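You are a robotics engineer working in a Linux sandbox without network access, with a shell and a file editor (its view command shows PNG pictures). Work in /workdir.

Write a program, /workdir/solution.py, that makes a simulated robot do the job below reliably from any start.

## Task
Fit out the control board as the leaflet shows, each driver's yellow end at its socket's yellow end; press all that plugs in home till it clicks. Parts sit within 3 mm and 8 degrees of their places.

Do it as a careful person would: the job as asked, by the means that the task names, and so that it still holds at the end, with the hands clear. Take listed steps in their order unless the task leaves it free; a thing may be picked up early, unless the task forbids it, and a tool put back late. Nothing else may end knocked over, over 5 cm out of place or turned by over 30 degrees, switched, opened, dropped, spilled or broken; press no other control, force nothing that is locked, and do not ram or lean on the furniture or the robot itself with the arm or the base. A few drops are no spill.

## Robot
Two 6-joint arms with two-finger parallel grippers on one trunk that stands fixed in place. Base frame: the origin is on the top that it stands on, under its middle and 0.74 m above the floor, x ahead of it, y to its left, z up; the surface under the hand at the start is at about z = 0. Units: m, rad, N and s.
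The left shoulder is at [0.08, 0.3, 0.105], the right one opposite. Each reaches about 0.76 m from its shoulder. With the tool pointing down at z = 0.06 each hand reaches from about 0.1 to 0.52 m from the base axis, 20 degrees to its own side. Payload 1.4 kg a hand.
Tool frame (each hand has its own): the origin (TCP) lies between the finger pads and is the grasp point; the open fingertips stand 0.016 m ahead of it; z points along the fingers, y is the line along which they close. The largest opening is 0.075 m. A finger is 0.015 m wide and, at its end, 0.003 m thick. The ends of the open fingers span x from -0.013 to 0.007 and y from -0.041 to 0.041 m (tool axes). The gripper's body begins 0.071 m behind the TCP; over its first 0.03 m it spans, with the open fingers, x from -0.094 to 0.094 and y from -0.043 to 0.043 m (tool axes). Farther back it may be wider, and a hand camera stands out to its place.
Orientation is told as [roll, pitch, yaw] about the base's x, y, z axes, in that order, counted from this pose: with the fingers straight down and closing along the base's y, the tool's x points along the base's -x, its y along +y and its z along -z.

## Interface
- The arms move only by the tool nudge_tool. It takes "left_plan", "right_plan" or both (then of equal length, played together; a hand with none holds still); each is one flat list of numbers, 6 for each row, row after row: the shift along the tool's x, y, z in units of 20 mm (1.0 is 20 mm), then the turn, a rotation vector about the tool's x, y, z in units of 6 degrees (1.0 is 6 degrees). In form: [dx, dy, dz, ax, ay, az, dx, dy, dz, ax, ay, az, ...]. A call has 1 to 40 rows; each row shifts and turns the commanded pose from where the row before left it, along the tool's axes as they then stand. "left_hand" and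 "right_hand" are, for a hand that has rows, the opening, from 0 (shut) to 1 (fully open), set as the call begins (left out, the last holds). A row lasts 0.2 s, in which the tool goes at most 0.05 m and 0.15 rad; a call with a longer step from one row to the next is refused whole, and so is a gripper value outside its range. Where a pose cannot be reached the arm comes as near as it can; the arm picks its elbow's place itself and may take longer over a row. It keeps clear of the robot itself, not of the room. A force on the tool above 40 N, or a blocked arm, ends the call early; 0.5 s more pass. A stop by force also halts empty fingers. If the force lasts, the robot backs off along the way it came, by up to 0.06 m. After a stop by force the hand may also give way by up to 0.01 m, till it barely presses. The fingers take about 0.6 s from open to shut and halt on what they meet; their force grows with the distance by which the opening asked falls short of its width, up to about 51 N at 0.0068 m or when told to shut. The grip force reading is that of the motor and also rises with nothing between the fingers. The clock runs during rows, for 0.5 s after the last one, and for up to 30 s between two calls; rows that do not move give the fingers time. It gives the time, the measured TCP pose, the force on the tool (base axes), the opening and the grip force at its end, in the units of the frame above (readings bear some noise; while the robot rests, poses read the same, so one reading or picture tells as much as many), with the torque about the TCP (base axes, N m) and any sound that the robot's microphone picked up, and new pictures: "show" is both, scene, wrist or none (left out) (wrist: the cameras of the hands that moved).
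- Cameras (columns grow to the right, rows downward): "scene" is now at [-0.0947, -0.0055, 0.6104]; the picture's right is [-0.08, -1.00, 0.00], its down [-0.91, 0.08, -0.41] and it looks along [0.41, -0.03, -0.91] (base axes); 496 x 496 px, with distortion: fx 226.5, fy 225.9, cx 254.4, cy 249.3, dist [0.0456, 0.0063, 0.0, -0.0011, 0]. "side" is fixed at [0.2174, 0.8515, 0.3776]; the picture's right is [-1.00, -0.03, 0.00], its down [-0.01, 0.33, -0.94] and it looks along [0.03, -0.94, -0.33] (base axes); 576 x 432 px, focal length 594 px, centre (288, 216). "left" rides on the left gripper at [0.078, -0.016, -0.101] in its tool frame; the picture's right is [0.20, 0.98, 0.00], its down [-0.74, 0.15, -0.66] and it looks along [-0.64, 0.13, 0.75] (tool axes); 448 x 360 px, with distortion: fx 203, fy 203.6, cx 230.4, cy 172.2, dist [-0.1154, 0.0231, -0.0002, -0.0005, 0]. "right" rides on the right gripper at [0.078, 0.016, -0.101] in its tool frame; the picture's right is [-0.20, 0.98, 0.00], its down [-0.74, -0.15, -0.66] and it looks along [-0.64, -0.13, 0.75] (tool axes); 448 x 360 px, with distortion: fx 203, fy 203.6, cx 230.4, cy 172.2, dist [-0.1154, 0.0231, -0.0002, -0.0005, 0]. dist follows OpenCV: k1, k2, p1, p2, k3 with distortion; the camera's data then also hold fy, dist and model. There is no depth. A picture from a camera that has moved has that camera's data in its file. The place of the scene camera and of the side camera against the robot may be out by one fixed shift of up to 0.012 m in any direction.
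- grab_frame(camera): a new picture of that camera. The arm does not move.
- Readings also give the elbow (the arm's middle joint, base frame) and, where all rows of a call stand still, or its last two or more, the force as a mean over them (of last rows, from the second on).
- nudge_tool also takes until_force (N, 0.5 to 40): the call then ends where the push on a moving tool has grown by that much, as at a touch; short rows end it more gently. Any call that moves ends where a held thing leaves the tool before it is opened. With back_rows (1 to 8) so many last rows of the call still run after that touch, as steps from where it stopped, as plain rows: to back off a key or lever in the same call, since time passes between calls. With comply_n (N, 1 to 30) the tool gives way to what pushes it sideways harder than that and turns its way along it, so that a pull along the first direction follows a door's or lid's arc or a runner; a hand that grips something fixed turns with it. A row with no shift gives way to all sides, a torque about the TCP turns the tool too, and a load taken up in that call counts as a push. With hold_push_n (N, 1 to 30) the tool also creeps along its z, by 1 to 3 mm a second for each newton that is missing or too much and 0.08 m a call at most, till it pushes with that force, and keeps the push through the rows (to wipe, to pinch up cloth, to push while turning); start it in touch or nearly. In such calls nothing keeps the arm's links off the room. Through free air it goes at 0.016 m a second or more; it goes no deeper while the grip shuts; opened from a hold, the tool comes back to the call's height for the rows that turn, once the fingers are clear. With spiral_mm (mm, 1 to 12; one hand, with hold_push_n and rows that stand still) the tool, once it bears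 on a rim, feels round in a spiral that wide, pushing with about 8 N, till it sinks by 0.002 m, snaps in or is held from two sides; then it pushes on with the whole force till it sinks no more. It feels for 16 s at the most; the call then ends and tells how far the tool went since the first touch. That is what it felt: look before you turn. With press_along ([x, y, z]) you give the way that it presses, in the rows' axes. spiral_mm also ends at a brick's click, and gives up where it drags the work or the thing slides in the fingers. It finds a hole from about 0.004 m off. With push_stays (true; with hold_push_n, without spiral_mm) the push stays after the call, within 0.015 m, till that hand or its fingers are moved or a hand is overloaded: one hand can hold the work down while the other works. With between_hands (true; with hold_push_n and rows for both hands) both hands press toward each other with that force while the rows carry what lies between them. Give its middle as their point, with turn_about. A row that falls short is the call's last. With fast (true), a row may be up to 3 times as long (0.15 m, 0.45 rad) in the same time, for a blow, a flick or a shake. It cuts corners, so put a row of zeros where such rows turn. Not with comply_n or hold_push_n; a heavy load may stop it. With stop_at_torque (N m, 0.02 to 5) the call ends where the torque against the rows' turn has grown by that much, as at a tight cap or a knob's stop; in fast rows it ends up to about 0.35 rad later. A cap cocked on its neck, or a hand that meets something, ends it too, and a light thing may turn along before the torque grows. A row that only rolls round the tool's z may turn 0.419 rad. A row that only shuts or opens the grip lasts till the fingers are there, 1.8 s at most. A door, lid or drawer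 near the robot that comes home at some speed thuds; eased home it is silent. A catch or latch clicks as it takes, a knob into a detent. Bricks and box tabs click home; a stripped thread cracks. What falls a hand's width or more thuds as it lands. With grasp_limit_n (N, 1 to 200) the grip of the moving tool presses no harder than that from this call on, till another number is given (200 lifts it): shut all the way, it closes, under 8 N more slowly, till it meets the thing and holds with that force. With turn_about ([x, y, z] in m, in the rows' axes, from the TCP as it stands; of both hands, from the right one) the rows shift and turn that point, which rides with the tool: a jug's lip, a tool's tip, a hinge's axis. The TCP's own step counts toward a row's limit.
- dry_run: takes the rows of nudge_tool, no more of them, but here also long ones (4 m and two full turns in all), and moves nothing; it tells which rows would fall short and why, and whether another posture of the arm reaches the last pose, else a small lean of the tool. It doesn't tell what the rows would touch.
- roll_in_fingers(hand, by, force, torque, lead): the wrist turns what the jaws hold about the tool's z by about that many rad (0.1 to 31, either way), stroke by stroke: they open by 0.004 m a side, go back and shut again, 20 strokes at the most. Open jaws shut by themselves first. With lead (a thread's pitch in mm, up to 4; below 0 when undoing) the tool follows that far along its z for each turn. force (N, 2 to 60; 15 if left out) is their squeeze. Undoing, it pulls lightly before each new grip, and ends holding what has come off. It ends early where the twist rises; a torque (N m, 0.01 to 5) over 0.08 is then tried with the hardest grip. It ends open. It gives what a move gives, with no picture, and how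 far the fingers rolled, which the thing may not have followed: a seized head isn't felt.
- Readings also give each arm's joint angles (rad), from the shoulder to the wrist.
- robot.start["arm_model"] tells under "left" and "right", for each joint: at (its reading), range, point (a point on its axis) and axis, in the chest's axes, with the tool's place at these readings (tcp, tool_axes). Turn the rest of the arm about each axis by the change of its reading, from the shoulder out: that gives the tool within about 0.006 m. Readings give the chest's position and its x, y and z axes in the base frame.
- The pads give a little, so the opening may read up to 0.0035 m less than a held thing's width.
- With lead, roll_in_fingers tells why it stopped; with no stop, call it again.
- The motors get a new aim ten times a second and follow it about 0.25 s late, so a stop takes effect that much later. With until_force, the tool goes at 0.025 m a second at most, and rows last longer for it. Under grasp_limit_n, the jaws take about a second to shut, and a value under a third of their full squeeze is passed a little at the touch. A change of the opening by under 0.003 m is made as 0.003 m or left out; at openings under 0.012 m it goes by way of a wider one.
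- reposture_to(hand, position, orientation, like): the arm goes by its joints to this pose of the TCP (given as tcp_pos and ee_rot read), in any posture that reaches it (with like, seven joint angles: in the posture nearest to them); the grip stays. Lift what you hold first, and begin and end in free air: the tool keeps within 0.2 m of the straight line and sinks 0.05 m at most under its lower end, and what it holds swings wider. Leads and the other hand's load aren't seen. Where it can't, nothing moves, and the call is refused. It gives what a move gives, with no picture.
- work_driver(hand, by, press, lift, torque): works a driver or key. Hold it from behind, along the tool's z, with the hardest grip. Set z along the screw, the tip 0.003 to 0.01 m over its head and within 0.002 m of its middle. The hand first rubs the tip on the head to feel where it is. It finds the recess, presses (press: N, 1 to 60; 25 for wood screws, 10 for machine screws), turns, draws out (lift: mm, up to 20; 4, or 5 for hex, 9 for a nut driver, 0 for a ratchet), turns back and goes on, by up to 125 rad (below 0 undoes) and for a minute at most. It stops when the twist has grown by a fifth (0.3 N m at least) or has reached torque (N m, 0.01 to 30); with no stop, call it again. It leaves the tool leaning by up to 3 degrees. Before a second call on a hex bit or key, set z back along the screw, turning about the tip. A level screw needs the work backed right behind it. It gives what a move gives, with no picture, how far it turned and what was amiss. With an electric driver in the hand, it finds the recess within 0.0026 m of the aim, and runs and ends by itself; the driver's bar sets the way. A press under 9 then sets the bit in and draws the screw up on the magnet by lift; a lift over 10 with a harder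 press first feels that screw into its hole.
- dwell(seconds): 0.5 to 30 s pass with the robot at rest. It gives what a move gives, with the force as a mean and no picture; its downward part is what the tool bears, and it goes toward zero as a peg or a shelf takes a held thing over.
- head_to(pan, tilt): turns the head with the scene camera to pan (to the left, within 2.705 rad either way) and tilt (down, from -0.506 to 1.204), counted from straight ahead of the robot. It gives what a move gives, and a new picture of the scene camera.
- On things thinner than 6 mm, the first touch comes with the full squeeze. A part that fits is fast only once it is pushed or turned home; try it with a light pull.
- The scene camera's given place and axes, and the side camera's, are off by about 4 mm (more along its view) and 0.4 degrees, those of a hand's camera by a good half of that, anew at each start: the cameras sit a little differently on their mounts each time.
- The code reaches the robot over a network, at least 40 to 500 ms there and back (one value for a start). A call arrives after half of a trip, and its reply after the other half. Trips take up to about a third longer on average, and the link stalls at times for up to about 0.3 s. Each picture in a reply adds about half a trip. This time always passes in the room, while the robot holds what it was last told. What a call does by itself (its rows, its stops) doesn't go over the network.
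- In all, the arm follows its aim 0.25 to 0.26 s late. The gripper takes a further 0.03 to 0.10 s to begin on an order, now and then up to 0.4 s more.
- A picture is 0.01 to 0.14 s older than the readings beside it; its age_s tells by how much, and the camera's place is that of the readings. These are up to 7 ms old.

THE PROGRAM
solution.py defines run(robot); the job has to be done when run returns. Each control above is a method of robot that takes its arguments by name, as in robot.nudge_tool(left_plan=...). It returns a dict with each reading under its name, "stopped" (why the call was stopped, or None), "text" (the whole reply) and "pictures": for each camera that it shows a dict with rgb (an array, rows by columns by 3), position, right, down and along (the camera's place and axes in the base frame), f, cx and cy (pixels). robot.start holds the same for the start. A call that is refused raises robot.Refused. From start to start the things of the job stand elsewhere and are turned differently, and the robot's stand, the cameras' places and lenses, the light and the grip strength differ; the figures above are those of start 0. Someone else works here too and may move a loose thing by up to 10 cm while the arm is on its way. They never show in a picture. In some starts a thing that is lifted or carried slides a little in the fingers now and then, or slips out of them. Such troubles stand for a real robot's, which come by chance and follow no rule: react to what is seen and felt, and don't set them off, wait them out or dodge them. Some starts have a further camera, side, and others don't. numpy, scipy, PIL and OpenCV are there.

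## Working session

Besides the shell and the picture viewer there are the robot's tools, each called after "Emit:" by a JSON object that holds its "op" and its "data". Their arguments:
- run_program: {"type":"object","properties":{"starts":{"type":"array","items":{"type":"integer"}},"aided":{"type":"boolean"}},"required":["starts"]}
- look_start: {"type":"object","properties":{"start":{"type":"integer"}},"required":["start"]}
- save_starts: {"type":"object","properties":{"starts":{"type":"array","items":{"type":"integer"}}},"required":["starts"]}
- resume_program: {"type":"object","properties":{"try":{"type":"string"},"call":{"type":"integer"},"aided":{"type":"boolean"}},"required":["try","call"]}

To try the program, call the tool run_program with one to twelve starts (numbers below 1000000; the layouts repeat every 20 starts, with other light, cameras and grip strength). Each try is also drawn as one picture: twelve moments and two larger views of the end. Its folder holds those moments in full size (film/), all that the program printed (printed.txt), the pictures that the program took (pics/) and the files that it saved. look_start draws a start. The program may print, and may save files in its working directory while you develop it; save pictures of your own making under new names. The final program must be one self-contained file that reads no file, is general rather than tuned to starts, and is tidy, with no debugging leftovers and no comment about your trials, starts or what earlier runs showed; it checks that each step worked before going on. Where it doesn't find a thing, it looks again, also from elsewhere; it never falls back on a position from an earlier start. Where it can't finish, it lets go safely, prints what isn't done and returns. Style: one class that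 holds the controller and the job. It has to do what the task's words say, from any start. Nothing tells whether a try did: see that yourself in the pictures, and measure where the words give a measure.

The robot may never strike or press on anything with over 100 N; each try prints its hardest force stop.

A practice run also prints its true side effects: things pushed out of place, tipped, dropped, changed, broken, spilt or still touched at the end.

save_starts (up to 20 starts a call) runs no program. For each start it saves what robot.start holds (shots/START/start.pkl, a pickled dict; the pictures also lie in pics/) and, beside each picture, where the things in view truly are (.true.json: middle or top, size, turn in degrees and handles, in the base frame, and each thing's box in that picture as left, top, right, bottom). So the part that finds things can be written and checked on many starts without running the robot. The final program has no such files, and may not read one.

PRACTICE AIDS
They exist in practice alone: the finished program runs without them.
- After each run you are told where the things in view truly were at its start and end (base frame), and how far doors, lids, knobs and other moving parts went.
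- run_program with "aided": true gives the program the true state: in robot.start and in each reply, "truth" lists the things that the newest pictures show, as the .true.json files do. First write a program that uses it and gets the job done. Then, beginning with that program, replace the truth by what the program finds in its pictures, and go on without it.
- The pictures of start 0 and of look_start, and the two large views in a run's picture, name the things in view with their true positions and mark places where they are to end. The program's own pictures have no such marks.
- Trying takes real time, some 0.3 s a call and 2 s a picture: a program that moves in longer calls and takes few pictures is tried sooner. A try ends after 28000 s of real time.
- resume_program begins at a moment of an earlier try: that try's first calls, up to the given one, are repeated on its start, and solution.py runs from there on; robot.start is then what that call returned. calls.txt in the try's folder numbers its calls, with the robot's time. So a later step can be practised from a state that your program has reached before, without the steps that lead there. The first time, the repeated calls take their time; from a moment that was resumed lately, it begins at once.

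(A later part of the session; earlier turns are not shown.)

```bash
cd /workdir; cat src/c_models.py src/d_vision.py
```

```text
from b_shapes import *


# ---------------------------------------------------------------- the robot's own shape

# Cross-sections of a finger from its tip back: z, x from, x to, inner face, outer face.
FINGER = ((15.2, -3.4, 6.5, 0, 2.5), (13.7, -5.3, 6.9, 0, 2.8), (-7.5, -24.2, 6.8, 0.3, 6.4),
          (-22.3, -37.4, 7.1, 1.3, 11.1), (-47.3, -59.6, 7.1, 2.7, 21.8), (-57.3, -81, 6, 3.5, 27.1),
          (-64, -92, 7, 3.5, 28))
TIP = np.array([1.5, 0, 15.2]) * MM


def hand_shape(hand, inner, outer=None):
    """A hand with its fingers at an opening, or with the room they sweep between two openings."""
    inner, outer = inner / MM / 2, (outer or inner) / MM / 2
    pieces = []
    for side in (-1, 1):
        cuts = [(z, x0, x1, *sorted((side * (inner + y0), side * (outer + y1)))) for z, x0, x1, y0, y1 in FINGER]
        pieces += [wedge(low, high, 'finger' if low[0] > -50 else 'unknown') for high, low in zip(cuts, cuts[1:])]
    body = [block((-96, 9), span(0, 2 * max(48, outer + 30)), (-100, -60)), block((-76, -12), (-32, 32), (-170, -100))]
    camera = [block((64, 98), span(-16 * SIDE[hand], 30), (-121, -87)),
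              block((-12, 70), span(-8 * SIDE[hand], 28), (-135, -105))]
    return solid(pieces + body, pieces + body + camera, blunt=0.1)


def hand_balls(hand, steps):
    """Points on a shut hand with their radii, and the side to which each moves as it opens."""
    corners = hand_shape(hand, 0).corners
    groups = [([1], 0, -1), ([7], 0, 1), ([0], 0, -1), ([6], 0, 1), ([2, 3], 1, -1), ([8, 9], 1, 1),
              ([4], 2, -1), ([10], 2, 1), ([12, 13, 14, 15], 2, 0)]
    rows = [(*point, (0, 2 * MM, 5 * MM)[level], side)
            for which, level, side in groups for point in skin(corners[which], steps[level])]
    rows = np.unique(np.round(rows, 4), axis=0)
    return Record(points=rows[:, :3], radii=rows[:, 3], sides=rows[:, 4:] * Y_AXIS / 2)


ARM_SHAPES = [solid([block((-48, 48), (-48, 48), (-105, 45))]), solid([block((-45, 45), (-42, 42), (-45, 305))]),
              solid([block((-55, 45), (-38, 38), (-40, 285))]), solid([block((-75, 45), (-42, 42), (-35, 110))])]
ARM_BALLS = [(1, (0.1, 0.18, 0.264), 0.05), (2, (0.07, 0.13, 0.19, 0.25), 0.042), (3, (0.037, 0.074), 0.045)]
STAND = solid([block((-120, 65), (-50, 50), (0, 700))] + [block((15, 105), span(y, 220), (0, 20)) for y in (-305, 305)]
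              + [block((10, 110), span(y, 100), (0, 100)) for y in (-300, 300)])
TABLE = solid([block((-300, 1200), (-1200, 1200), (-300, 0))])


# ---------------------------------------------------------------- the things of the job

HALF_TURN = pose(np.diag([-1.0, -1.0, 1.0]))
DRIVER_SOCKETS, FUSE_HOLDERS = (-72, -36, 0, 36, 72), (-88, -56, -24)


def slot(x, y, width, length, top):
    return block(span(x, width), span(y, length), (top - 1, top + 0.02), 'slot')


def board_shape():
    """The control board: x runs toward the extruder socket, y toward the terminals."""
    body = [block((-125, 125), (-85, 85), (0, 34), 'case'), block((-112.3, 112.3), (-72.2, 72.2), (38.4, 40), 'pcb'),
            block(span(22, 30.3), span(-43, 30.3), (40, 51.1), 'black'),
            block(span(72, 9.3), span(-43, 28.3), (40, 49.1), 'cream')]
    details = [slot(72, -43, 2.7, 22.2, 49.1), block(span(90, 13.35), (-85.02, -84), span(18, 5.5), 'slot')]
    details += [block(span(5.5 * k - 20, 2.8), (-85.02, -84), span(16, 17.1), 'slot') for k in range(12)]
    marks = [(10, -33, 51), (34, -33, 51), (72, -39, 49), (90, -85, 18), (-20, -85, 16), (40, -85, 16)]
    bounds = [block((-82, 82), (46, 70), (40, 51.1))]
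    for x in DRIVER_SOCKETS:
        body += [block(span(x, 19.5), span(26, 27.4), (40, 49), 'black')]
        details += [slot(x - 6.35, 26, 2.9, 21.6, 49), slot(x + 6.35, 26, 2.9, 21.6, 49),
                    block(span(x, 19.54), span(38.2, 3.04), (40, 49.1), 'yellow'),
                    rod(x, 50, 3.55, (40, 49.2), 'black'), rod(x, 50, 3.55, (49.2, 49.5), 'white'),
                    block(span(x, 18), span(65.5, 9), (40, 51.1), 'terminal')]
        marks += [(x, 42, 49), (x, 12, 49), (x, 65, 51)]
    for x in FUSE_HOLDERS:
        body += [block(span(x, 9.3), span(-43, 23.3), (40, 50.1), 'black')]
        details += [slot(x, -43, 2.9, 16.8, 50.1)]
        marks += [(x, -38, 50)]
    for x, width, length in ((-80, 7.8, 5.8), (-50, 11.8, 5.8), (-2, 15.8, 15.8), (44, 9.9, 7.9), (82, 14, 6)):
        details += [block(span(x, width), span(-13 if x == -80 else -12, length), (40, 41.7), 'black')]
        marks += [(x, -12, 42)]
    for s in (-1, 1):
        details += [rod(s * 102, 26, 5.5, (40, 43.1), 'steel'), rod(s * 102, 26, 2.3, (40, 59.5), 'steel'),
                    slot(22 + s * 8, -43, 2.9, 16.7, 51.1),
                    rod(s * 106, -66, 2.9, (40, 41), 'steel'), rod(s * 106, 66, 2.9, (40, 41), 'steel')]
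        bounds += [block(span(s * 102, 6), span(26, 6), (40, 60))]
        marks += [(s * 102, 26, 43), (s * 112, -72, 40), (s * 112, 72, 40), (s * 125, -85, 34)]
    return solid(body + details, body + bounds, marks=np.array(marks) * MM, blunt=0.1)


def driver_shape(colour):
    """Like every part: the plane z = 0 meets its seat, and it plugs in along -z."""
    body = [block(span(0, 15.2), span(0, 20.3), (2.5, 4.1), 'white'), block(span(0, 14), (5.3, 10), (4.1, 10), 'yellow')]
    details = [block(span(0, 10.4), (-10, 4), (4.1, 7.1), colour)]
    details += [block(span(k * 2.925, 1.3), (-10, 4), (4.1, 16), colour) for k in range(-2, 3)]
    bounds = [block(span(0, 13), (-10, 4), (4.1, 16))]
    for x in (-6.35, 6.35):
        body += [block(span(x, 2.5), span(0, 20.3), (0, 2.5), 'black')]
        details += [block(span(x, 0.64), span((k - 3.5) * 2.54, 0.64), (-6, 0), 'gold') for k in range(8)]
        bounds += [block(span(x, 0.64), span(0, 18.4), (-6, 0))]
    return solid(body + details, body + bounds, kind='driver', colour=colour, twins=[np.eye(4)], plug=6 * MM, blunt=0.1)


def fuse_shape(colour):
    pieces = [block(span(0, 4), span(0, 18.5), (0, 10.5), colour), block(span(0, 5), span(0, 19), (10.5, 12.5), colour)]
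    pieces += [block(span(0, 0.8), span(y, 5.2), (-7, 0), 'steel') for y in (-4.65, 4.65)]
    return solid(pieces, kind='fuse', colour=colour, twins=[np.eye(4), HALF_TURN], plug=7 * MM, blunt=0.1)


def relay_shape():
    pieces = [block(span(0, 28), span(0, 28), (0, 25), 'orange')]
    pieces += [block(span(x, 0.8), span(y, 6.3), (-9, 0), 'steel') for x in (-8, 8) for y in (-4.3, 4.3)]
    return solid(pieces, kind='relay', colour='orange', twins=[np.eye(4), HALF_TURN], plug=9 * MM, blunt=0.1)


def radio_shape():
    pieces = [block(span(0, 1.6), span(0, 25), (0, 22), 'purple'), block(span(0, 6), span(0, 25), (22, 32), 'purple'),
              block(span(0, 1.6), span(0, 21), (-6, 0), 'purple')]
    return solid(pieces, kind='radio', colour='purple', twins=[np.eye(4), HALF_TURN], plug=6 * MM, blunt=0.1)


def stick_shape():
    pieces = [block(span(0, 18), span(0, 9), (0, 40), 'ivory'), block(span(0, 12), span(0, 4.5), (-12, 0), 'steel')]
    return solid(pieces, kind='stick', colour='ivory', twins=[np.eye(4), HALF_TURN], plug=12 * MM, blunt=0.1)


def bridge_shape():
    deck = [block(span(0, 220), span(0, 46), (30, 40), 'grey')]
    details = [rod(x, 0, 19, (29.98, 40.02), 'black', 16) for x in (-52, 0, 52)]
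    details += [rod(x, 0, 5.5, (0, 30), 'grey') for x in (-102, 102)]
    legs = [block(span(x, 11), span(0, 11), (0, 30)) for x in (-102, 102)]
    return solid(deck + details, deck + legs, kind='bridge', colour='grey', twins=[np.eye(4), HALF_TURN], plug=17 * MM,
                 blunt=0.1)


def holder(x, y, width, length, top, slots, long):
    return [block(span(x, width), span(y, length), (9, top), 'pink')] + [slot(x + s, y, 2.9, long, top) for s in slots]


def parts_board_shape(hand):
    """The board with foam holders on one hand's side, its y axis pointing away from the robot."""
    if hand == 'left':
        groups = [holder(x, y, 22.5, 29.3, 19, (-6.35, 6.35), 21.6) for x, y in ((-65, -75), (0, -75), (65, -75), (0, 0))]
        groups += [holder(-40, 75, 30.5, 30.5, 20, (-8, 8), 16.7), holder(55, 60, 12, 29, 19, (0,), 22),
                   [block(span(-65, 29.3), span(0, 22.5), (9, 19), 'pink'), slot(-65, -6.35, 21.6, 2.9, 19),
                    slot(-65, 6.35, 21.6, 2.9, 19)]]
    else:
        groups = [holder(x, -77.5, 12.5, 25.5, 20, (0,), 16.8) for x in (-77.5, -27.5, 22.5)]
        groups += [[block(span(x, 4), span(47.5, 4), (9, 14), 'black')] for x in (-104.5, 99.5)]
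    plate = block(span(0, 210 if hand == 'left' else 250), (-120, 120), (0, 9), 'ply')
    marks = np.r_[[g[0].verts[4:].mean(0) for g in groups], plate.verts[4:]]
    return solid([plate] + sum(groups, []), [plate] + [g[0] for g in groups], marks=marks, blunt=0.25)


def leaflet_shape():
    """The leaflet leans back from its foot, which runs along its y axis."""
    return solid([wedge((0, 0, 193, -210, 210), (267, 186, 195, -210, 210))])


LEAFLET_FOOT = solid([block((0, 30), (-212, 212), (0, 1), 'paper'), block((-20, 0), (-240, 240), (0, 1), 'wood'),
                      block((0, 30), (-245, -222), (0, 1), 'wood'), block((0, 30), (222, 245), (0, 1), 'wood')])
from c_models import *


# ---------------------------------------------------------------- drawing

def lens_of(f, fy, cx, cy, dist, size):
    """A camera's optics, with the rays of its pixels at single and double density."""
    lens = Record(K=np.array([[f, 0, cx], [0, fy, cy], [0, 0, 1]]), f=f, dist=np.array(dist, float), size=size, rays={})
    for fine in (1, 2):
        col, row = np.meshgrid(np.arange(size[0] * fine), np.arange(size[1] * fine))
        jitter = (np.stack([row, col], -1) * 0.381966 % 1 - 0.5) * (fine > 1)
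        rays = rays_of(lens, (np.stack([col, row], -1) + 0.5 + jitter) / fine - 0.5).astype(F32)
        lens.rays[fine] = rays[..., 0].copy(), rays[..., 1].copy()
    (uy, ux), (vy, vx) = map(np.gradient, lens.rays[1])
    lens.stretch = np.stack([vy, -uy, -vx, ux], -1) / (ux * vy - uy * vx)[..., None]
    lens.widest = 1.05 * float(np.hypot(*lens.rays[1]).max())
    return lens


def rays_of(lens, px):
    px = np.asarray(px, float)
    flat = cv2.undistortPointsIter(px.reshape(-1, 1, 2), lens.K, lens.dist, None, None, (1, 12, 0))
    return np.concatenate([flat.reshape(px.shape), np.ones(px.shape[:-1] + (1,))], -1)


def pixels(lens, P):
    depth = np.maximum(P[..., 2], 1e-3)
    x, y = P[..., 0] / depth, P[..., 1] / depth
    r2 = np.minimum(x * x + y * y, lens.widest ** 2)
    k1, k2, p1, p2, k3 = lens.dist
    gain = 1 + r2 * (k1 + r2 * (k2 + r2 * k3))
    return np.stack([lens.K[0, 0] * (x * gain + p2 * r2) + lens.K[0, 2],
                     lens.K[1, 1] * (y * gain + p1 * r2) + lens.K[1, 2]], -1)


def in_picture(lens, px, border=0):
    return ((px >= border) & (px <= np.subtract(lens.size, 1 + border))).all(-1)


def flow(lens, P, pivot):
    """Pixels of camera points, and how they move with a twist about the pivot."""
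    px = pixels(lens, P)
    return px, np.moveaxis(pixels(lens, carry(twist(np.eye(6) * 1e-4, pivot), P)) - px, 0, -1) / 1e-4


def window_of(lens, P, pad):
    px = pixels(lens, P)
    return np.clip([px.min(0) - pad, px.max(0) + pad + 1], 0, lens.size).astype(int)


def crop(image, window, fine=1):
    (x0, y0), (x1, y1) = window * fine
    return image[y0:y1, x0:x1]


def blur(image, sigma):
    return cv2.GaussianBlur(image, (0, 0), sigma).reshape(image.shape) if sigma > 0 else image


def halved(image):
    small = cv2.resize(image, (image.shape[1] // 2, image.shape[0] // 2), interpolation=cv2.INTER_AREA)
    return small.reshape(small.shape[:2] + image.shape[2:])


def render(lens, window, shape, X, others=()):
    """Keys and inverse depth of a shape at double density; other shapes hide it. X leads into the camera's frame."""
    U, V = (crop(g, window, 2) for g in lens.rays[2])
    nearness, keys, own = np.zeros(U.shape, F32), np.zeros(U.shape, np.uint8), None
    for body, Y in [(shape, X), *others]:
        verts = carry(Y, body.verts)
        px = pixels(lens, verts)
        low, high = np.minimum.reduceat(px, body.firsts), np.maximum.reduceat(px, body.firsts)
        pad = 1 + np.minimum(((high - low).max(1, keepdims=True) / 45) ** 2, 200)
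        boxes = np.clip(2 * (np.stack([low - pad, high + pad + 1], 1) - window[0]), 0, U.shape[::-1]).astype(int)
        shown = (boxes[:, 1] > boxes[:, 0]).all(1) & (np.maximum.reduceat(verts[:, 2], body.firsts) > 0.01)
        for k in np.flatnonzero(shown):
            p = body.pieces[k]
            normals = p.normals @ Y[:3, :3].T
            d = p.offsets + normals @ Y[:3, 3]
            planes = (normals / np.where(abs(d) < 1e-9, 1e-9, d)[:, None]).astype(F32)
            u, v, far = crop(U, boxes[k]), crop(V, boxes[k]), crop(nearness, boxes[k]).copy()
            near, ids = np.full(u.shape, np.inf, F32), np.ones(u.shape, np.uint8)
            for a, front, key in zip(planes, d < 0, p.ids):
                w = a[0] * u + a[1] * v + a[2]
                if not front:
                    np.maximum(far, w, out=far)
                    continue
                if own is None:
                    np.copyto(ids, key, where=w < near)
                np.minimum(near, w, out=near)
            hit = (near > far) & (d < 0).any()
            np.copyto(crop(nearness, boxes[k]), near, where=hit)
            np.copyto(crop(keys, boxes[k]), ids, where=hit)
        if own is None:
            own = nearness.copy()
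    return keys, own


# ---------------------------------------------------------------- fitting a shape to a picture

def filled_in(values, weight, sigma):
    """A smooth estimate of the values from the weighted pixels, taken from farther off where there are none."""
    rows, cols = weight.shape
    sums = blur(np.concatenate([values * weight[..., None], weight[..., None]], -1), sigma)
    wide = cv2.resize(blur(cv2.resize(sums, (cols // 3 + 1, rows // 3 + 1)), sigma), (cols, rows))
    sums = sums + 0.02 * wide + 1e-4 * wide.mean((0, 1))
    return sums[..., :-1] / (sums[..., -1:] + 1e-12)


def compare(view, shape, X, others, pivot, soft):
    """Normal equations for the twist that brings the drawn shape onto the picture; shades are fitted along."""
    lens, sigma = view.lens, np.hypot(view.blur, soft)
    window = window_of(lens, carry(X, shape.verts), 6 + 3 * soft)
    if np.diff(window, axis=0).min() < 8:
        return None
    keys, nearness = render(lens, window, shape, X, others)
    shown = np.flatnonzero(np.bincount(keys.ravel(), minlength=3)[2:]) + 2
    cover = np.stack([blur(halved((keys == k).astype(F32)), sigma) for k in (0, 1, *shown)], -1)
    back, known, cover = cover[..., 0], np.clip(1 - 8 * cover[..., 1], 0, 1), cover[..., 2:]
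    image = blur(crop(view.rgb, window), soft)
    moments = np.concatenate([image, (image * image).sum(-1, keepdims=True)], -1)
    ground = filled_in(moments, known * (back > 0.97), 1.5 + soft)
    unrest, ground = np.maximum(ground[..., 3] - (ground[..., :3] ** 2).sum(-1), 0), ground[..., :3]
    weight = known * (back < 0.97) / (1 + back * back * unrest / 300)
    used = weight > 0
    if (used & (back < 0.5)).sum() < 12:
        return None

    a, y, trust, paints = cover[used], (image - back[..., None] * ground)[used], weight[used], shape.colours[shown]
    gain = ((a @ paints * y).sum() + 1) / (((a @ paints) ** 2).sum() + 1)
    stiffness = 1.5 + 15 * soft
    for _ in range(2):
        aw = a.T * trust
        colours = np.linalg.solve(aw @ a + stiffness * np.eye(len(shown)), aw @ y + stiffness * gain * paints)
        trust = weight[used] / (1 + ((y - a @ colours) ** 2).sum(1) / 1500)
    drawn = cover @ colours.astype(F32) + back[..., None] * ground
    rest = image - drawn
    for k in np.flatnonzero((weight[used] @ a > 150) & (soft == 0)):
        drawn += cover[..., k, None] * filled_in(rest, known * cover[..., k] ** 4 + F32(1e-6), 4)
    rest = image - drawn
    error = (rest * rest).sum(-1)

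    gx, gy = (cv2.Sobel(drawn, -1, *d, ksize=1) / 2 for d in ((1, 0), (0, 1)))
    noise = 60 + 0.02 * (gx * gx + gy * gy).sum(-1)
    near = cv2.dilate(nearness, np.ones((int(4 * sigma + 2) | 1,) * 2, np.uint8))[1::2, 1::2]
    used &= near > 0
    u, v = (crop(g, window)[used][:, None] for g in lens.rays[1])
    near, stretch, gx, gy = near[used][:, None], crop(lens.stretch, window)[used], gx[used], gy[used]
    gu, gv = gx * stretch[:, :1] + gy * stretch[:, 2:3], gx * stretch[:, 1:2] + gy * stretch[:, 3:]
    pull = -np.stack([gu, gv, -gu * u - gv * v], -1) * near[..., None]
    lever = np.stack([u, v, 1 + 0 * u], -1) / near[..., None] - pivot
    J = np.concatenate([pull, np.cross(lever, pull)], -1).reshape(-1, 6)
    Jw = J.T * np.repeat((weight / (noise + blur(error, 1.0)))[used], 3)
    info, pull = Jw @ J, Jw @ rest[used].ravel()
    # Neighbouring pixels err alike, so no fit is believed to better than a part of a pixel.
    sharpness = np.trace(info[:2, :2]) / 2 * (norm(pivot) / lens.f) ** 2
    scale = 1 / (4 + sharpness * (shape.blunt * (1 + soft)) ** 2)
    return Record(info=info * scale, pull=pull * scale, cost=float((weight * np.log1p(error / noise)).sum() / weight.sum()))


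def align(view, shape, X, others, belief, softs):
    """The pose near X that best fits both the picture and the belief, with the last normal equations."""
    firmness, fit = np.linalg.inv(belief.cov), None
    for soft, steps in softs:
        for _ in range(steps):
            fit = compare(view, shape, X, others, belief.pivot, soft)
            if fit is None:
                return None
            fit.X = X
            step = np.linalg.solve(fit.info + firmness, fit.pull - firmness @ gap(X, belief.X, belief.pivot))
            X = twist(1.4 * step, belief.pivot) @ X
            if step @ fit.info @ step < 0.3:
                break
    return fit


def traits(rgb):
    grey = rgb.mean(-1, keepdims=True)
    return np.concatenate([(rgb[..., :2] - rgb[..., 1:]) * (110 / (grey + 35)), 45 * np.log(grey + 18)], -1)


def peak_offset(before, at, after):
    return (before - after) / (2 * (before - 2 * at + after) - 1e-9)


def lock(view, shape, X, others, cov, pivot, reach):
    """Moves a large shape onto the picture by matching patches round its marks; also tells how many agree."""
    lens = view.lens
    keys, _ = render(lens, np.array([(0, 0), lens.size]), shape, X, others)
    colours = shape.colours * np.array([1 if k[1] in (5, -1) else 0.6 for k in shape.keys], F32)[:, None]
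    hidden, want = halved((keys == 1).astype(F32)), traits(blur(halved(colours[keys]), 0.8))
    have = cv2.copyMakeBorder(traits(blur(view.rgb, 0.5)), *[reach] * 4, cv2.BORDER_REPLICATE)
    marks, found = carry(X, shape.marks), []
    for mark, px in zip(marks, pixels(lens, marks)):
        if mark[2] < 0.03 or not in_picture(lens, px, 3):
            continue
        window = window_of(lens, mark[None], np.clip(0.015 * lens.f / mark[2], 5, 22))
        if crop(hidden, window).mean() > 0.1:
            continue
        match = cv2.matchTemplate(crop(have, window + [[0], [2 * reach]]), crop(want, window), cv2.TM_CCOEFF_NORMED)
        j, i = np.unravel_index(match.argmax(), match.shape)
        if match[j, i] > 0.4 and 0 < i < 2 * reach and 0 < j < 2 * reach:
            offset = i + peak_offset(*match[j, i - 1:i + 2]), j + peak_offset(*match[j - 1:j + 2, i])
            found.append([*mark, *(px + offset - reach)])
    if len(found) < 3:
        return X, 0
    marks, seen = np.hsplit(np.array(found), [3])
    px, J = flow(lens, marks, pivot)
    firmness = np.linalg.inv(cov)
    picks = np.random.default_rng(0).random((150, len(marks))).argsort()[:, :3]
    At = J[picks].reshape(-1, 6, 6).transpose(0, 2, 1)
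    steps = np.linalg.solve(At @ At.transpose(0, 2, 1) + firmness, At @ (seen - px)[picks].reshape(-1, 6, 1))[..., 0]
    error = ((seen - px - np.einsum('nij,kj->kni', J, steps)) ** 2).sum(-1)
    step = steps[np.argmin(np.minimum(error, 6).sum(1) + 0.3 * (steps @ firmness * steps).sum(1))]
    for _ in range(5):
        px, J = flow(lens, carry(twist(step, pivot), marks), pivot)
        error = ((seen - px) ** 2).sum(-1)
        Jw = J / (1 + error[:, None, None] / 1.5) ** 2
        step += np.linalg.solve(np.einsum('nij,nik->jk', Jw, J) + firmness,
                                np.einsum('nij,ni->j', Jw, seen - px) - firmness @ step)
    return twist(step, pivot) @ X, int((error < 2).sum())


# ---------------------------------------------------------------- finding a shape by its colours

def unlikeness(rgb, colour):
    """How unlike each pixel is to a colour in any shade, from 0 to 2.5."""
    colour = np.array(colour, F32)
    strength = norm(colour)
    bright = strength > 90
    shade = np.clip(rgb @ colour / strength ** 2, 0.5 * bright, 1.25 if bright else 1.6)
    off = rgb - shade[..., None] * colour
    grey = off.mean(-1)
    tint = ((off - grey[..., None]) ** 2).sum(-1) / (7 + 0.07 * strength * shade) ** 2
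    return np.minimum(np.log1p((tint + (grey / 22) ** 2 + bright * ((shade - 0.9) / 0.4) ** 2) / 2), 2.5).astype(F32)


def evidence(rgb, paints, grounds):
    """How much each pixel speaks for each paint rather than for one of the background colours."""
    ground = np.min([unlikeness(rgb, colour) for colour in grounds], 0)
    return np.stack([ground - unlikeness(rgb, PAINT[paint]) for paint in paints], -1)


def grounds_round(view, spot, radius):
    """The main colours in a ring round a camera point."""
    ring = spin(Z_AXIS, np.arange(48) * np.pi / 24)[:, None, :, 0] * radius * np.array([1.05, 1.2, 1.35, 1.5])[:, None]
    px = np.clip(pixels(view.lens, spot + ring @ facing(spot).T), 0, np.subtract(view.lens.size, 1)).astype(int)
    samples = view.rgb[px[..., 1], px[..., 0]].reshape(-1, 3)
    cv2.setRNGSeed(0)
    _, labels, colours = cv2.kmeans(samples, 4, None, (1, 8, 0), 2, cv2.KMEANS_PP_CENTERS)
    return colours[np.bincount(labels.ravel(), minlength=4) > 0.12 * len(samples)] + 1


def stencils_of(shape, size=28, count=160):
    """Where a shape's paints show from many sides."""
    if shape.stencils is None:
        cell = 2.15 * shape.radius / size
        lens = lens_of(0.2 / cell, 0.2 / cell, size / 2 - 0.5, size / 2 - 0.5, np.zeros(5), (size, size))
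        k = np.arange(count)
        sides = np.swapaxes(spin(Z_AXIS, k * 2.399963) @ spin(Y_AXIS, np.arccos(1 - (2 * k + 1) / count)), 1, 2)
        window = np.array([(0, 0), lens.size])
        keys = [render(lens, window, shape, pose(R, 0.2 * Z_AXIS - R @ shape.middle))[0] for R in sides]
        masks = np.array([halved(shape.named[k]).ravel() for k in keys])
        shape.stencils = Record(size=size, cell=cell, sides=sides, masks=masks)
    return shape.stencils


def guesses(view, shape, spot, grounds, favour, keep, turns=24, slack=6):
    """Likely poses of a shape whose middle is near a camera point; favour rates rotations from 0 to 1."""
    stencils = stencils_of(shape)
    size, wide = stencils.size, stencils.size + 2 * slack
    steps = (np.arange(wide) - wide / 2 + 0.5) * stencils.cell
    plane = np.stack([*np.meshgrid(steps, steps), np.zeros((wide, wide))], -1).reshape(-1, 3)
    rolls = facing(spot) @ spin(Z_AXIS, np.arange(turns) * 2 * np.pi / turns)
    points = carry(pose(rolls, spot), plane).reshape(-1, 3)
    window = window_of(view.lens, points, 2)
    if np.diff(window, axis=0).min() < 4:
        return []
    signs = evidence(crop(view.rgb, window), shape.names, grounds) * crop(view.open, window)[..., None]
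    signs = blur(signs, 0.5 * stencils.cell * view.lens.f / norm(spot))
    px = (pixels(view.lens, points) - window[0]).astype(F32).reshape(-1, wide, 2)
    patches = np.stack([cv2.remap(s.copy(), px, None, cv2.INTER_LINEAR) for s in np.moveaxis(signs, -1, 0)], -1)
    patches = patches.reshape(turns, wide, wide, -1)
    shifts = np.array([(i, j) for i in range(0, 2 * slack + 1, 2) for j in range(0, 2 * slack + 1, 2)])
    scores = np.stack([patches[:, j:j + size, i:i + size].reshape(turns, -1) @ stencils.masks.T for i, j in shifts])
    centres = carry(pose(rolls, spot), np.pad(shifts[scores.argmax(0)] - slack, [(0, 0), (0, 0), (0, 1)]) * stencils.cell)
    R, scores = (rolls[:, None] @ stencils.sides).reshape(-1, 3, 3), scores.max(0).ravel()
    scores = scores + 0.2 * abs(scores.max()) * favour(R)
    found = []
    for _ in range(keep):
        k = scores.argmax()
        found.append(pose(R[k], centres.reshape(-1, 3)[k] - R[k] @ shape.middle))
        for twin in shape.twins:
            scores[(R * (R[k] @ twin[:3, :3])).sum((1, 2)) > 1 + 2 * np.cos(0.6)] = -np.inf
    return found


def merit(view, shape, X, others, grounds, reach=0):
    """The best shift of a shape in the picture within reach, the evidence for it, and the pixels it covers."""
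    window = window_of(view.lens, carry(X, shape.verts), 2)
    if np.diff(window, axis=0).min() < 4:
        return X, 0, 0
    masks = halved(shape.named[render(view.lens, window, shape, X, others)[0]])
    wide = window + [[-reach], [reach]]
    inside = np.clip(wide, 0, view.lens.size)
    signs = evidence(crop(view.rgb, inside), shape.names, grounds) * crop(view.open, inside)[..., None]
    signs = np.pad(signs, [*abs(wide - inside).T[::-1], (0, 0)])
    match = sum(cv2.matchTemplate(signs[..., k], masks[..., k], cv2.TM_CCORR) for k in range(masks.shape[-1]))
    j, i = np.unravel_index(match.argmax(), match.shape)
    middle = carry(X, shape.middle)
    ray = rays_of(view.lens, pixels(view.lens, middle) + (i - reach, j - reach))
    return shifted(X, unit(ray) * norm(middle) - middle), float(match[j, i]), float(masks.sum())


PLAN_CELL, PLAN_LOW, PLAN_HIGH = 0.003, np.array([0, -0.7]), np.array([0.8, 0.7])


def plan_pixels(view, camera, height):
    """For the cells of a level grid over the table: their pixels, and whether the picture shows them."""
    x, y = np.meshgrid(*map(np.arange, PLAN_LOW, PLAN_HIGH, [PLAN_CELL] * 2))
    P = carry(inv(camera), np.stack([x, y, np.full(x.shape, height)], -1).reshape(-1, 3)).reshape(x.shape + (3,))
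    px = pixels(view.lens, P).astype(F32)
    shown = in_picture(view.lens, px, 1) & (norm(P[..., :2]) < view.lens.widest * P[..., 2])
    return px * shown[..., None], shown * cv2.remap(view.open, px * shown[..., None], None, cv2.INTER_LINEAR)


def plan_of(views, height, paints, grounds):
    """The evidence for each paint on a level grid, as the mean over pictures given with their cameras."""
    total, weight = 0, 0.05
    for view, camera in views:
        px, shown = plan_pixels(view, camera, height)
        signs = evidence(cv2.remap(view.rgb, px, None, cv2.INTER_LINEAR), paints, grounds)
        total, weight = total + signs * shown[..., None], weight + shown[..., None]
    return (total / weight).astype(F32)


def plan_search(plan, shape, paints, yaws, lying=np.eye(3)):
    """For each turn about the vertical: how well a shape's top view fits the plan at best, and its pose there."""
    size = 2 * int(shape.radius / PLAN_CELL) + 3
    lens = lens_of(5 / PLAN_CELL, 5 / PLAN_CELL, size // 2, size // 2, np.zeros(5), (size, size))
    top_view = pose(DOWN @ lying, 5 * Z_AXIS - DOWN @ lying @ shape.middle)
    masks = halved(shape.named[render(lens, np.array([(0, 0), lens.size]), shape, top_view)[0]])[:, ::-1]
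    found = []
    for yaw in yaws:
        turn = cv2.getRotationMatrix2D((size // 2, size // 2), -np.degrees(yaw), 1)
        match = sum(cv2.filter2D(plan[..., k], -1, cv2.warpAffine(masks[..., shape.names.index(paint)], turn, (size, size)),
                                 borderType=cv2.BORDER_CONSTANT) for k, paint in enumerate(paints))
        j, i = np.unravel_index(match.argmax(), match.shape)
        R = spin(Z_AXIS, yaw) @ lying
        origin = PLAN_LOW + np.array([i, j]) * PLAN_CELL - (R @ shape.middle)[:2]
        found.append((float(match[j, i]), pose(R, [*origin, -(shape.verts @ R[2]).min()])))
    return sorted(found, key=lambda f: -f[0])
```

```bash
cd /workdir; cat src/e_filter.py src/f_motion.py src/g_survey.py
```

```text
from d_vision import *


# ---------------------------------------------------------------- the controller and the job

# Errors of an arm in the filter's state: joint offsets, their drift with posture, sag per N m, camera mount, base.
OFFSET, DRIFT, SAG, MOUNT, BASE = (np.arange(k, min(k + 6, 27)) for k in range(0, 27, 6))
DRIFT_SIZE = 0.0025
ARM_ERRORS = np.r_[np.radians([0.8, 0.7, 0.9, 4, 2.2, 3.2]), [DRIFT_SIZE] * 6, np.array([1, 1, 1.5, 3, 5, 5]) * 1e-3,
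                   [0.0028] * 3, [0.003] * 3, [0.0025] * 3]
USUAL_SAG = np.array([0, 0.5, 1.5, 3.5, 2, 0]) * 1e-3
FIRST = {'left': 0, 'right': 27, 'scene': 54, 'things': 60}


def arm_scatter(hand):
    """Covariance of an arm's errors: whatever its joints' offsets are, its readings are nearly right at home."""
    home = joints_for(hand, pose(DOWN, [0.4, 0.3 * SIDE[hand], 0.12]))[0]
    mix = np.diag(ARM_ERRORS)
    mix[BASE, :6] = (tool_at(hand, home) - tool_at(hand, home + mix[:6, :6] / 100))[:, :3, 3].T * 100
    return mix @ mix.T


class Setback(Exception):
    """A step did not work; the caller may try it again."""


class Job:
    """Holds what is known about the robot and the table, moves the arms and fits the parts."""

    def setup(self, robot):
        self.robot = robot
        self.rng = np.random.default_rng(0)
        self.lenses, self.gains, self.things = {}, {}, []
        self.state = np.zeros(FIRST['things'])
        self.cov = np.diag(np.r_[np.zeros(FIRST['scene']), [0.008] * 3, [0.007] * 3] ** 2)
        for hand in HANDS:
            cells = slice(FIRST[hand], FIRST[hand] + len(ARM_ERRORS))
            self.cov[cells, cells] = arm_scatter(hand)
        self.mounts = {h: inv(tool_reading(robot.start, h)) @ camera_reading(robot.start['pictures'][h]) for h in HANDS}
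        self.q, self.opening, self.fences = {}, {}, []
        self.balls = {hand: hand_balls(hand, (0.006, 0.014, 0.035)) for hand in HANDS}
        self.note(robot.start)
        self.board, self.leaflet = self.add('control board', board_shape()), self.add('leaflet', leaflet_shape())
        self.trays = {hand: self.add('parts board', parts_board_shape(hand)) for hand in HANDS}

    # ------------------------------------------------------------ the filter

    def add(self, name, shape, **more):
        thing = Record(name=name, shape=shape, X=None, holder=None, cells=np.arange(6) + len(self.state), **more)
        self.state, self.cov = np.pad(self.state, (0, 6)), np.pad(self.cov, (0, 6))
        self.things.append(thing)
        return thing

    def place(self, thing, X, cov, holder=None):
        """Starts the estimate of a thing anew, in the frame of the table or of the hand that holds it."""
        thing.X, thing.holder = X, holder
        self.cov[thing.cells], self.cov[:, thing.cells] = 0, 0
        self.loosen(thing, cov)

    def loosen(self, thing, cov):
        self.cov[np.ix_(thing.cells, thing.cells)] += cov

    def note(self, reply):
        """Takes in the readings of a reply."""
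        self.reply = reply
        for hand in HANDS:
            q = joints_for(hand, tool_reading(reply, hand))[0]
            moved = norm(q - self.q.get(hand, q))
            if moved > 0.002:
                kept, cells = 0.96 * np.exp(-moved / 0.8), FIRST[hand] + DRIFT
                self.state[cells] *= kept
                self.cov[cells] *= kept
                self.cov[:, cells] *= kept
                self.cov[cells, cells] += (1 - kept ** 2) * DRIFT_SIZE ** 2
            self.q[hand], self.opening[hand] = q, reply[hand + '_gripper_width']

    def joint_errors(self, hand, q, state):
        e = state[..., FIRST[hand]:]
        return e[..., OFFSET] + e[..., DRIFT] + (e[..., SAG] + USUAL_SAG) * gravity_torques(hand, q)

    def links(self, hand, q, state=None):
        """Where the links and the tool truly are at these joint readings."""
        state = self.state if state is None else state
        return shifted(link_frames(hand, q + self.joint_errors(hand, q, state)), state[..., None, FIRST[hand] + BASE])

    def tool(self, hand, state=None):
        return self.links(hand, self.q[hand], state)[..., -1, :, :]

    def joints(self, hand, M):
        """The joint readings at which the tool truly is at these poses, and their room to the limits."""
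        true, room = joints_for(hand, shifted(M, -self.state[FIRST[hand] + BASE]))
        q = true - self.joint_errors(hand, true - self.joint_errors(hand, true, self.state), self.state)
        return q, np.minimum(room, np.minimum(q - JOINT_LOW, JOINT_HIGH - q).min(-1))

    def mount(self, hand, state):
        return twist(state[..., FIRST[hand] + MOUNT], self.mounts[hand][:3, 3]) @ self.mounts[hand]

    def camera(self, view, state=None):
        state = self.state if state is None else state
        if view.name == 'scene':
            return twist(state[..., FIRST['scene']:FIRST['things']], view.given[:3, 3]) @ view.given
        return self.links(view.name, view.q[view.name], state)[..., -1, :, :] @ self.mount(view.name, state)

    def where(self, thing, state=None):
        """A thing's pose in the base frame."""
        X = thing.X
        if state is not None and len(thing.cells):
            X = twist(state[..., thing.cells], carry(X, thing.shape.middle)) @ X
        return X if thing.holder is None else self.tool(thing.holder, state) @ X

    def belief(self, thing, view, state=None, pivot=None):
        """A thing's pose as a camera should see it, how that depends on the state, and how sure it is."""
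        state = self.state if state is None else state
        cells = np.r_[:FIRST['things'], thing.cells]
        states = np.tile(state, (len(cells) + 1, 1))
        states[np.arange(len(cells)) + 1, cells] += 1e-4
        X = inv(self.camera(view, states)) @ self.where(thing, states)
        pivot = carry(X[0], thing.shape.middle) if pivot is None else pivot
        J = np.zeros((6, len(state)))
        J[:, cells] = gap(X[1:], X[0], pivot).T / 1e-4
        return Record(X=X[0], pivot=pivot, J=J, cov=J @ self.cov @ J.T + 1e-10 * np.eye(6))

    def fuse(self, thing, view, fit, pivot):
        """Updates the whole state with the fit of one thing in one picture."""
        state = self.state
        for _ in range(3):
            belief = self.belief(thing, view, state, pivot)
            miss = gap(fit.X, belief.X, pivot) + belief.J @ (state - self.state)
            gain = self.cov @ belief.J.T @ np.linalg.inv(np.eye(6) + fit.info @ belief.cov)
            state = self.state + gain @ (fit.pull + fit.info @ miss)
        self.cov -= gain @ fit.info @ belief.J @ self.cov
        self.state, self.cov = state, (self.cov + self.cov.T) / 2
        for other in self.things:
            if other.X is not None:
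                other.X = twist(state[other.cells], carry(other.X, other.shape.middle)) @ other.X
            state[other.cells] = 0

    # ------------------------------------------------------------ pictures

    def view_of(self, name, picture):
        """A picture at full and at half size."""
        views, rgb = [], picture['rgb'].astype(F32) * self.gains.get(name, F32(1))
        for k in (1, 2):
            optics = (picture['f'] / k, picture.get('fy', picture['f']) / k, (picture['cx'] + 0.5) / k - 0.5,
                      (picture['cy'] + 0.5) / k - 0.5, tuple(picture.get('dist', [0] * 5)), rgb.shape[1::-1])
            if optics not in self.lenses:
                self.lenses[optics] = lens_of(*optics)
            views.append(Record(name=name, rgb=rgb, lens=self.lenses[optics], blur=0.65 if k == 1 else 0.4,
                                given=camera_reading(picture), q=dict(self.q), opening=dict(self.opening),
                                open=np.ones(rgb.shape[:2], F32)))
            rgb = halved(rgb)
        views[0].half = views[1]
        return views[0]

    def balance(self, name, picture):
        """Sets a camera's colour gains so that the wood in its picture has its usual colour."""
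        view = self.masked(self.view_of(name, picture))
        px, shown = plan_pixels(view, self.camera(view), 0)
        near = (shown > 0.99)[60:-60, 35:190]
        rgb = cv2.remap(view.rgb, px, None, cv2.INTER_LINEAR)[60:-60, 35:190][near]
        wood = rgb[(rgb[:, 0] > 1.05 * rgb[:, 1]) & (rgb[:, 1] > 1.1 * rgb[:, 2]) & (rgb[:, 0] > 70)]
        self.gains[name] = (np.array(PAINT['wood']) / np.median(wood, 0)).astype(F32)

    def masked(self, view, thing=None, things=None):
        """The view with what the robot and known things cover marked as not open."""
        others = self.others(view, thing, things)
        keys, _ = render(view.half.lens, np.array([(0, 0), view.half.lens.size]), TABLE, pose(p=-Z_AXIS), others)
        covered = cv2.dilate((keys == 1).astype(np.uint8), np.ones((3, 3), np.uint8))
        view.open = 1 - cv2.resize(covered.astype(F32), view.lens.size)
        return view

    def arm_shapes(self, hand, view=None):
        """An arm and its hand as they stand now, or as they stood for a picture."""
        frames = self.links(hand, (view or self).q[hand])
        return list(zip(ARM_SHAPES, frames)) + [(hand_shape(hand, (view or self).opening[hand]), frames[-1])]

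    def others(self, view, thing=None, things=None):
        """What may hide a thing in a picture, in the camera's frame."""
        shapes = [(t.shape, self.where(t)) for t in (self.things if things is None else things) if t is not thing and t.X is not None]
        shapes += self.arm_shapes('left', view) + self.arm_shapes('right', view)
        into = inv(self.camera(view))
        return [(shape, into @ X) for shape, X in shapes]

    def sight_fingers(self, view):
        """Learns how the camera sits on its hand from the fingers in its picture."""
        hand = view.name
        fingers = Record(shape=hand_shape(hand, self.opening[hand]), X=np.eye(4), holder=hand, cells=np.arange(0))
        belief = self.belief(fingers, view)
        fit = align(view.half, fingers.shape, belief.X, [], belief, [(4, 10), (2, 8), (0.8, 4)])
        fit = fit and align(view, fingers.shape, fit.X, [], belief, [(0, 6)])
        if fit:
            self.fuse(fingers, view, fit, belief.pivot)

    def sight_large(self, thing, view):
        """Measures the control board or a parts board in a picture; tells whether it was found near its place."""
        belief, others, shape = self.belief(thing, view), self.others(view, thing), thing.shape
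        px, J = flow(view.lens, carry(belief.X, shape.marks), belief.pivot)
        shown = in_picture(view.lens, px, 5) & (carry(belief.X, shape.marks)[:, 2] > 0.03)
        if shown.sum() < 3:
            return False
        doubt = np.sqrt(np.einsum('nij,jk,nik->n', J, belief.cov, J)[shown].max())
        X = belief.X
        if doubt > 3:
            X, _ = lock(view.half, shape, X, others, belief.cov, belief.pivot, int(min(doubt + 3, 26)))
        X, agree = lock(view, shape, X, others, belief.cov + scatter(0.001, 0.005), belief.pivot, 8)
        fit = agree >= min(5, 1 + len(shape.marks) // 4) and align(view, shape, X, others, belief, [(0, 4)])
        if not fit:
            return False
        miss = gap(fit.X, belief.X, belief.pivot)
        self.log('large', thing.name, view.name, 'doubt', doubt, 'agree', agree, shown.sum(), 'cost', fit.cost, 'miss', miss * 1e3, 'chi', miss @ np.linalg.solve(belief.cov, miss))
        self.fuse(thing, view, fit, belief.pivot)
        return True

    def log(self, *words):
        print(*[np.round(w, 2) if isinstance(w, (float, np.ndarray, np.floating)) else w for w in words], flush=True)
from e_filter import *

JOINT_WEIGHTS = np.array([1, 1, 1, 0.7, 0.7, 0.45])
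REST = np.array([0.35, -0.6, 1.75, 1.3, 0, 0])
STILL = [0.0] * 6


class Job(Job):
    # ------------------------------------------------------------ moving

    def held(self, hand):
        return next((t for t in self.things if t.holder == hand), None)

    def walls(self, hand=None, without=(), fences=True):
        """All that a hand must keep clear of; with no hand, the same without the arms."""
        shapes = [(TABLE, np.eye(4)), (STAND, np.eye(4))] + self.fences * fences
        shapes += self.arm_shapes(OTHER[hand]) if hand else []
        shapes += [(t.shape, self.where(t)) for t in self.things
                   if t.X is not None and t not in without and t.holder in (None, OTHER.get(hand))]
        return joined([walls_of(*shape) for shape in shapes])

    def room(self, hand, q, walls, opening=None, load=True, beyond=0.03):
        """How far an arm, its hand and its load stay off the walls at these joint readings."""
        frames, balls, part = self.links(hand, q), self.balls[hand], self.held(hand)
        points, radii = balls.points + balls.sides * (self.opening[hand] if opening is None else opening), balls.radii
        if load and part:
            points, radii = np.r_[points, carry(part.X, part.shape.skin)], np.pad(radii, (0, len(part.shape.skin)))
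        room = clearance(walls, carry(frames[..., -1, :, :], points), radii, beyond)
        for link, heights, radius in ARM_BALLS:
            centres = carry(frames[..., link, :, :], np.outer(heights, Z_AXIS))
            room = np.minimum(room, clearance(walls, centres, radius, beyond))
        return room

    def nudge(self, hand, rows=STILL, opening=None, **options):
        if opening is not None:
            options[hand + '_hand'] = float(np.clip(opening / FULL_OPENING, 0, 1))
        self.note(self.robot.nudge_tool(**{hand + '_plan': np.ravel(rows).tolist()}, **options))
        return self.reply

    def follow(self, hand, q, **options):
        """Moves along joint readings that begin with the present ones; tells why it stopped early, if it did."""
        rows = rows_for(tool_at(hand, q))
        for first in range(0, len(rows), 40):
            stopped = self.nudge(hand, rows[first:first + 40], **options)['stopped']
            if stopped:
                return stopped
        return None

    def leg(self, hand, start, end, step=0.04, turn=0.14):
        """Joint readings on the straight way between two postures, near enough to each other to be rows."""
        rows = rows_for(tool_at(hand, np.linspace(start, end, 11)))
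        count = 10 * max(norm(rows[:, :3]).max() * 0.02 / step, norm(rows[:, 3:]).max() * np.radians(6) / turn)
        return np.linspace(start, end, int(count) + 2)

    def route(self, hand, goal, margin=0.022):
        """Postures that lead to the goal clear of everything, found on a lazily checked random roadmap."""
        walls, ends = self.walls(hand), np.array([self.q[hand], goal])
        end_room, end_tools = self.room(hand, ends, walls), self.links(hand, ends)[:, -1]

        def clear(q):
            corners = carry(self.links(hand, q)[:, -1], [TIP, (0.09, 0, -0.1), (-0.09, 0, -0.1)])
            away = norm(corners[:, None] - carry(end_tools, [TIP, (0.09, 0, -0.1), (-0.09, 0, -0.1)])).max(-1)
            return self.room(hand, q, walls) > np.minimum(margin, (end_room - 0.002 + 0.15 * away).min(1))

        if clear(self.leg(hand, *ends, 0.012, 0.07)).all():
            return ends
        backed = [shifted(M, way * far) for M in end_tools for far in (0.03, 0.07)
                  for way in (Z_AXIS, -M[:3, 2], unit(Z_AXIS - M[:3, 2] + 1e-3))]
        backed, reach = self.joints(hand, np.array(backed))
        for spread in (0.35, 0.7):
            nodes = ends[0] + self.rng.random((120, 1)) * (ends[1] - ends[0]) + spread * self.rng.normal(size=(120, 6))
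            nodes = np.r_[backed[reach > 0.03], np.clip(nodes, JOINT_LOW + 0.1, JOINT_HIGH - 0.1)]
            nodes = np.r_[ends, nodes[clear(nodes)][:60]]
            cost, checked = norm((nodes[:, None] - nodes) * JOINT_WEIGHTS) + 0.1, set()
            for _ in range(150):
                way = cheapest_way(cost)
                if way is None:
                    break
                for a, b in sorted(set(zip(way, way[1:])) - checked):
                    if not clear(self.leg(hand, nodes[a], nodes[b], 0.012, 0.07)).all():
                        cost[a, b] = cost[b, a] = np.inf
                        break
                    checked.add((a, b))
                else:
                    return nodes[way]
        return None

    def travel(self, hand, goal, postures=None):
        """Goes to a posture by a clear way."""
        for _ in range(2):
            postures = self.route(hand, goal) if postures is None else postures
            if postures is None:
                raise Setback(f'the {hand} hand finds no clear way')
            path = np.concatenate([self.leg(hand, a, b) for a, b in zip(postures, postures[1:])])
            stopped, postures = self.follow(hand, path), None
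            if stopped:
                raise Setback(f'the {hand} hand was stopped: {stopped}')
            if norm(rows_for(tool_at(hand, np.array([self.q[hand], goal])))[0]) < 1:
                return
        raise Setback(f'the {hand} hand falls short of its goal')

    def rest(self, hand):
        goal = REST * [SIDE[hand], 1, 1, 1, 1, 1]
        if norm(self.q[hand] - goal) > 0.2:
            self.travel(hand, goal)

    def slide(self, hand, M, step=0.015, **options):
        """Moves the tool straight to a pose."""
        q, _ = self.joints(hand, straight(self.tool(hand), M, step))
        return self.follow(hand, q, **options)

    def viewpoint(self, hand, spot, near, far, cost, rows=(-0.6, -0.25), count=4000):
        """Goes to a posture whose camera sees the spot; cost rates the directions and distances it is seen from."""
        side, distance = unit(self.rng.normal(size=(count, 3))), self.rng.uniform(near, far, count)
        ray = np.c_[self.rng.uniform(-0.5, 0.5, count), self.rng.uniform(*rows, count), np.ones(count)]
        R = facing(-side) @ spin(Z_AXIS, self.rng.uniform(-np.pi, np.pi, count)) @ np.swapaxes(facing(ray), 1, 2)
        q, reach = self.joints(hand, pose(R, spot + side * distance[:, None]) @ inv(self.mount(hand, self.state)))
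        total = cost(side, distance) + 0.25 * norm((q - self.q[hand]) * JOINT_WEIGHTS)
        order = [k for k in np.argsort(total) if reach[k] > 0.08 and np.isfinite(total[k])]
        walls, screens = self.walls(hand), self.walls(hand, [t for t in self.things if t.shape.radius < 0.05], False)
        for first in range(0, len(order), 25):
            some = np.array(order[first:first + 25])
            sight = spot + side[some, None] * np.linspace(0.03, distance[some], 12).T[..., None]
            for k in some[(self.room(hand, q[some], walls) > 0.02) & (clearance(screens, sight) > 0.002)][:2]:
                postures = self.route(hand, q[k])
                if postures is not None:
                    self.travel(hand, q[k], postures)
                    return side[k]
        raise Setback(f'the {hand} camera cannot see the spot')
from f_motion import *

GROUNDS = [PAINT['wood'], PAINT['ply'], PAINT['paper']]
ON_TABLE = scatter([0.01, 0.01, 1e-4], [5e-4, 5e-4, 0.05])
PLAN_X, PLAN_Y = np.meshgrid(*map(np.arange, PLAN_LOW, PLAN_HIGH, [PLAN_CELL] * 2))


class Job(Job):
    # ------------------------------------------------------------ looking round

    def snap(self, name):
        """A new picture from a camera at rest."""
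        if name == 'scene':
            return self.view_of(name, self.robot.grab_frame(camera=name)['pictures'][name])
        return self.view_of(name, self.nudge(name, show='wrist')['pictures'][name])

    def plan(self, views, height, paints, grounds=GROUNDS):
        return plan_of([(view, self.camera(view)) for view in views], height, paints, grounds)

    def find_board(self, view):
        paints = ['pcb', 'black', 'yellow', 'case']
        plan = self.plan([self.masked(view, self.board)], 0.043, paints)
        for _, X in plan_search(plan, self.board.shape, paints, np.arange(60) * np.pi / 30)[:4]:
            self.place(self.board, X, ON_TABLE)
            if self.sight_large(self.board, view):
                return True
        return False

    def find_leaflet(self, view):
        plan = np.clip(3 * self.plan([self.masked(view, self.leaflet)], 0, ['paper'], GROUNDS[:2]), -1, 1)
        plan[PLAN_X < self.board.X[0, 3] + 0.06] = 0
        found = plan_search(np.concatenate([plan, -plan], -1), LEAFLET_FOOT, ['paper', 'wood'], np.radians(np.arange(-20, 21, 2)))
        self.place(self.leaflet, shifted(found[0][1], -0.008 * X_AXIS), 0)

    def overview(self, hand, spots):
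        """Pictures of spots on the table from well above."""
        views = []
        for spot in spots:
            self.viewpoint(hand, np.array([*spot, 0.035]), 0.22, 0.32, lambda side, far: 4 * (1 - side[:, 2]) + 3 * far)
            views.append(self.snap(hand))
            self.sight_large(self.board, views[-1])
            self.masked(views[-1], things=[self.board, self.leaflet])
        return views

    def find_tray(self, hand, views):
        """Finds a parts board by its pink holders."""
        tray = self.trays[hand]
        plan = self.plan(views, 0.018, ['pink', 'ply'], [PAINT['wood'], PAINT['paper'], PAINT['orange'], PAINT['scarlet']])
        plan[..., 0] = 4 * np.maximum(plan[..., 0] - np.maximum(plan[..., 1], 0), -0.2)
        plan[..., 1] = 0.3 * np.clip(plan[..., 1], -0.3, 0.3)
        plan[SIDE[hand] * (PLAN_Y - self.board.X[1, 3]) < 0] = 0
        self.dbg = plan
        found = plan_search(plan, tray.shape, ['pink', 'ply'], np.radians(np.arange(-120, -59, 2)))
        self.place(tray, found[0][1], ON_TABLE)

    def fence_in(self, tall):
        """Keeps the arms over the table, and above a height while it is unknown what stands there."""
        y = self.board.X[1, 3] / MM
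        walls = [block((-300, 900), (y - 900, y - 640), (0, 900)), block((-300, 900), (y + 640, y + 900), (0, 900))]
        self.fences = [(solid(walls + [block((130, 800), (-900, 900), (-10, tall / MM))]), np.eye(4))]

    def survey(self):
        """Finds the large things and calibrates both arms on them."""
        for name, picture in self.robot.start['pictures'].items():
            if name in FIRST:
                self.balance(name, picture)
        scene = self.view_of('scene', self.robot.start['pictures']['scene'])
        self.find_board(scene)
        self.find_leaflet(scene)
        self.fence_in(0.065)
        for hand in HANDS:
            self.rest(hand)
        scene = self.masked(self.snap('scene'))
        self.sweep = [scene]
        for hand in HANDS:
            x, y = self.board.X[:2, 3]
            spots = [(x, y)] + [(x, y + SIDE[hand] * out) for x, out in ((0.2, 0.17), (0.42, 0.2), (0.42, 0.38), (0.22, 0.38))]
            views = self.overview(hand, spots)
            mean = dict(self.reply['pictures'][hand], rgb=np.mean([view.rgb for view in views], 0) / self.gains[hand])
            self.sight_fingers(self.view_of(hand, mean))
            self.find_tray(hand, views + [scene])
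            for view in views:
                self.sight_large(self.trays[hand], view)
            self.sweep += views
            self.rest(hand)
        self.fence_in(0)
```

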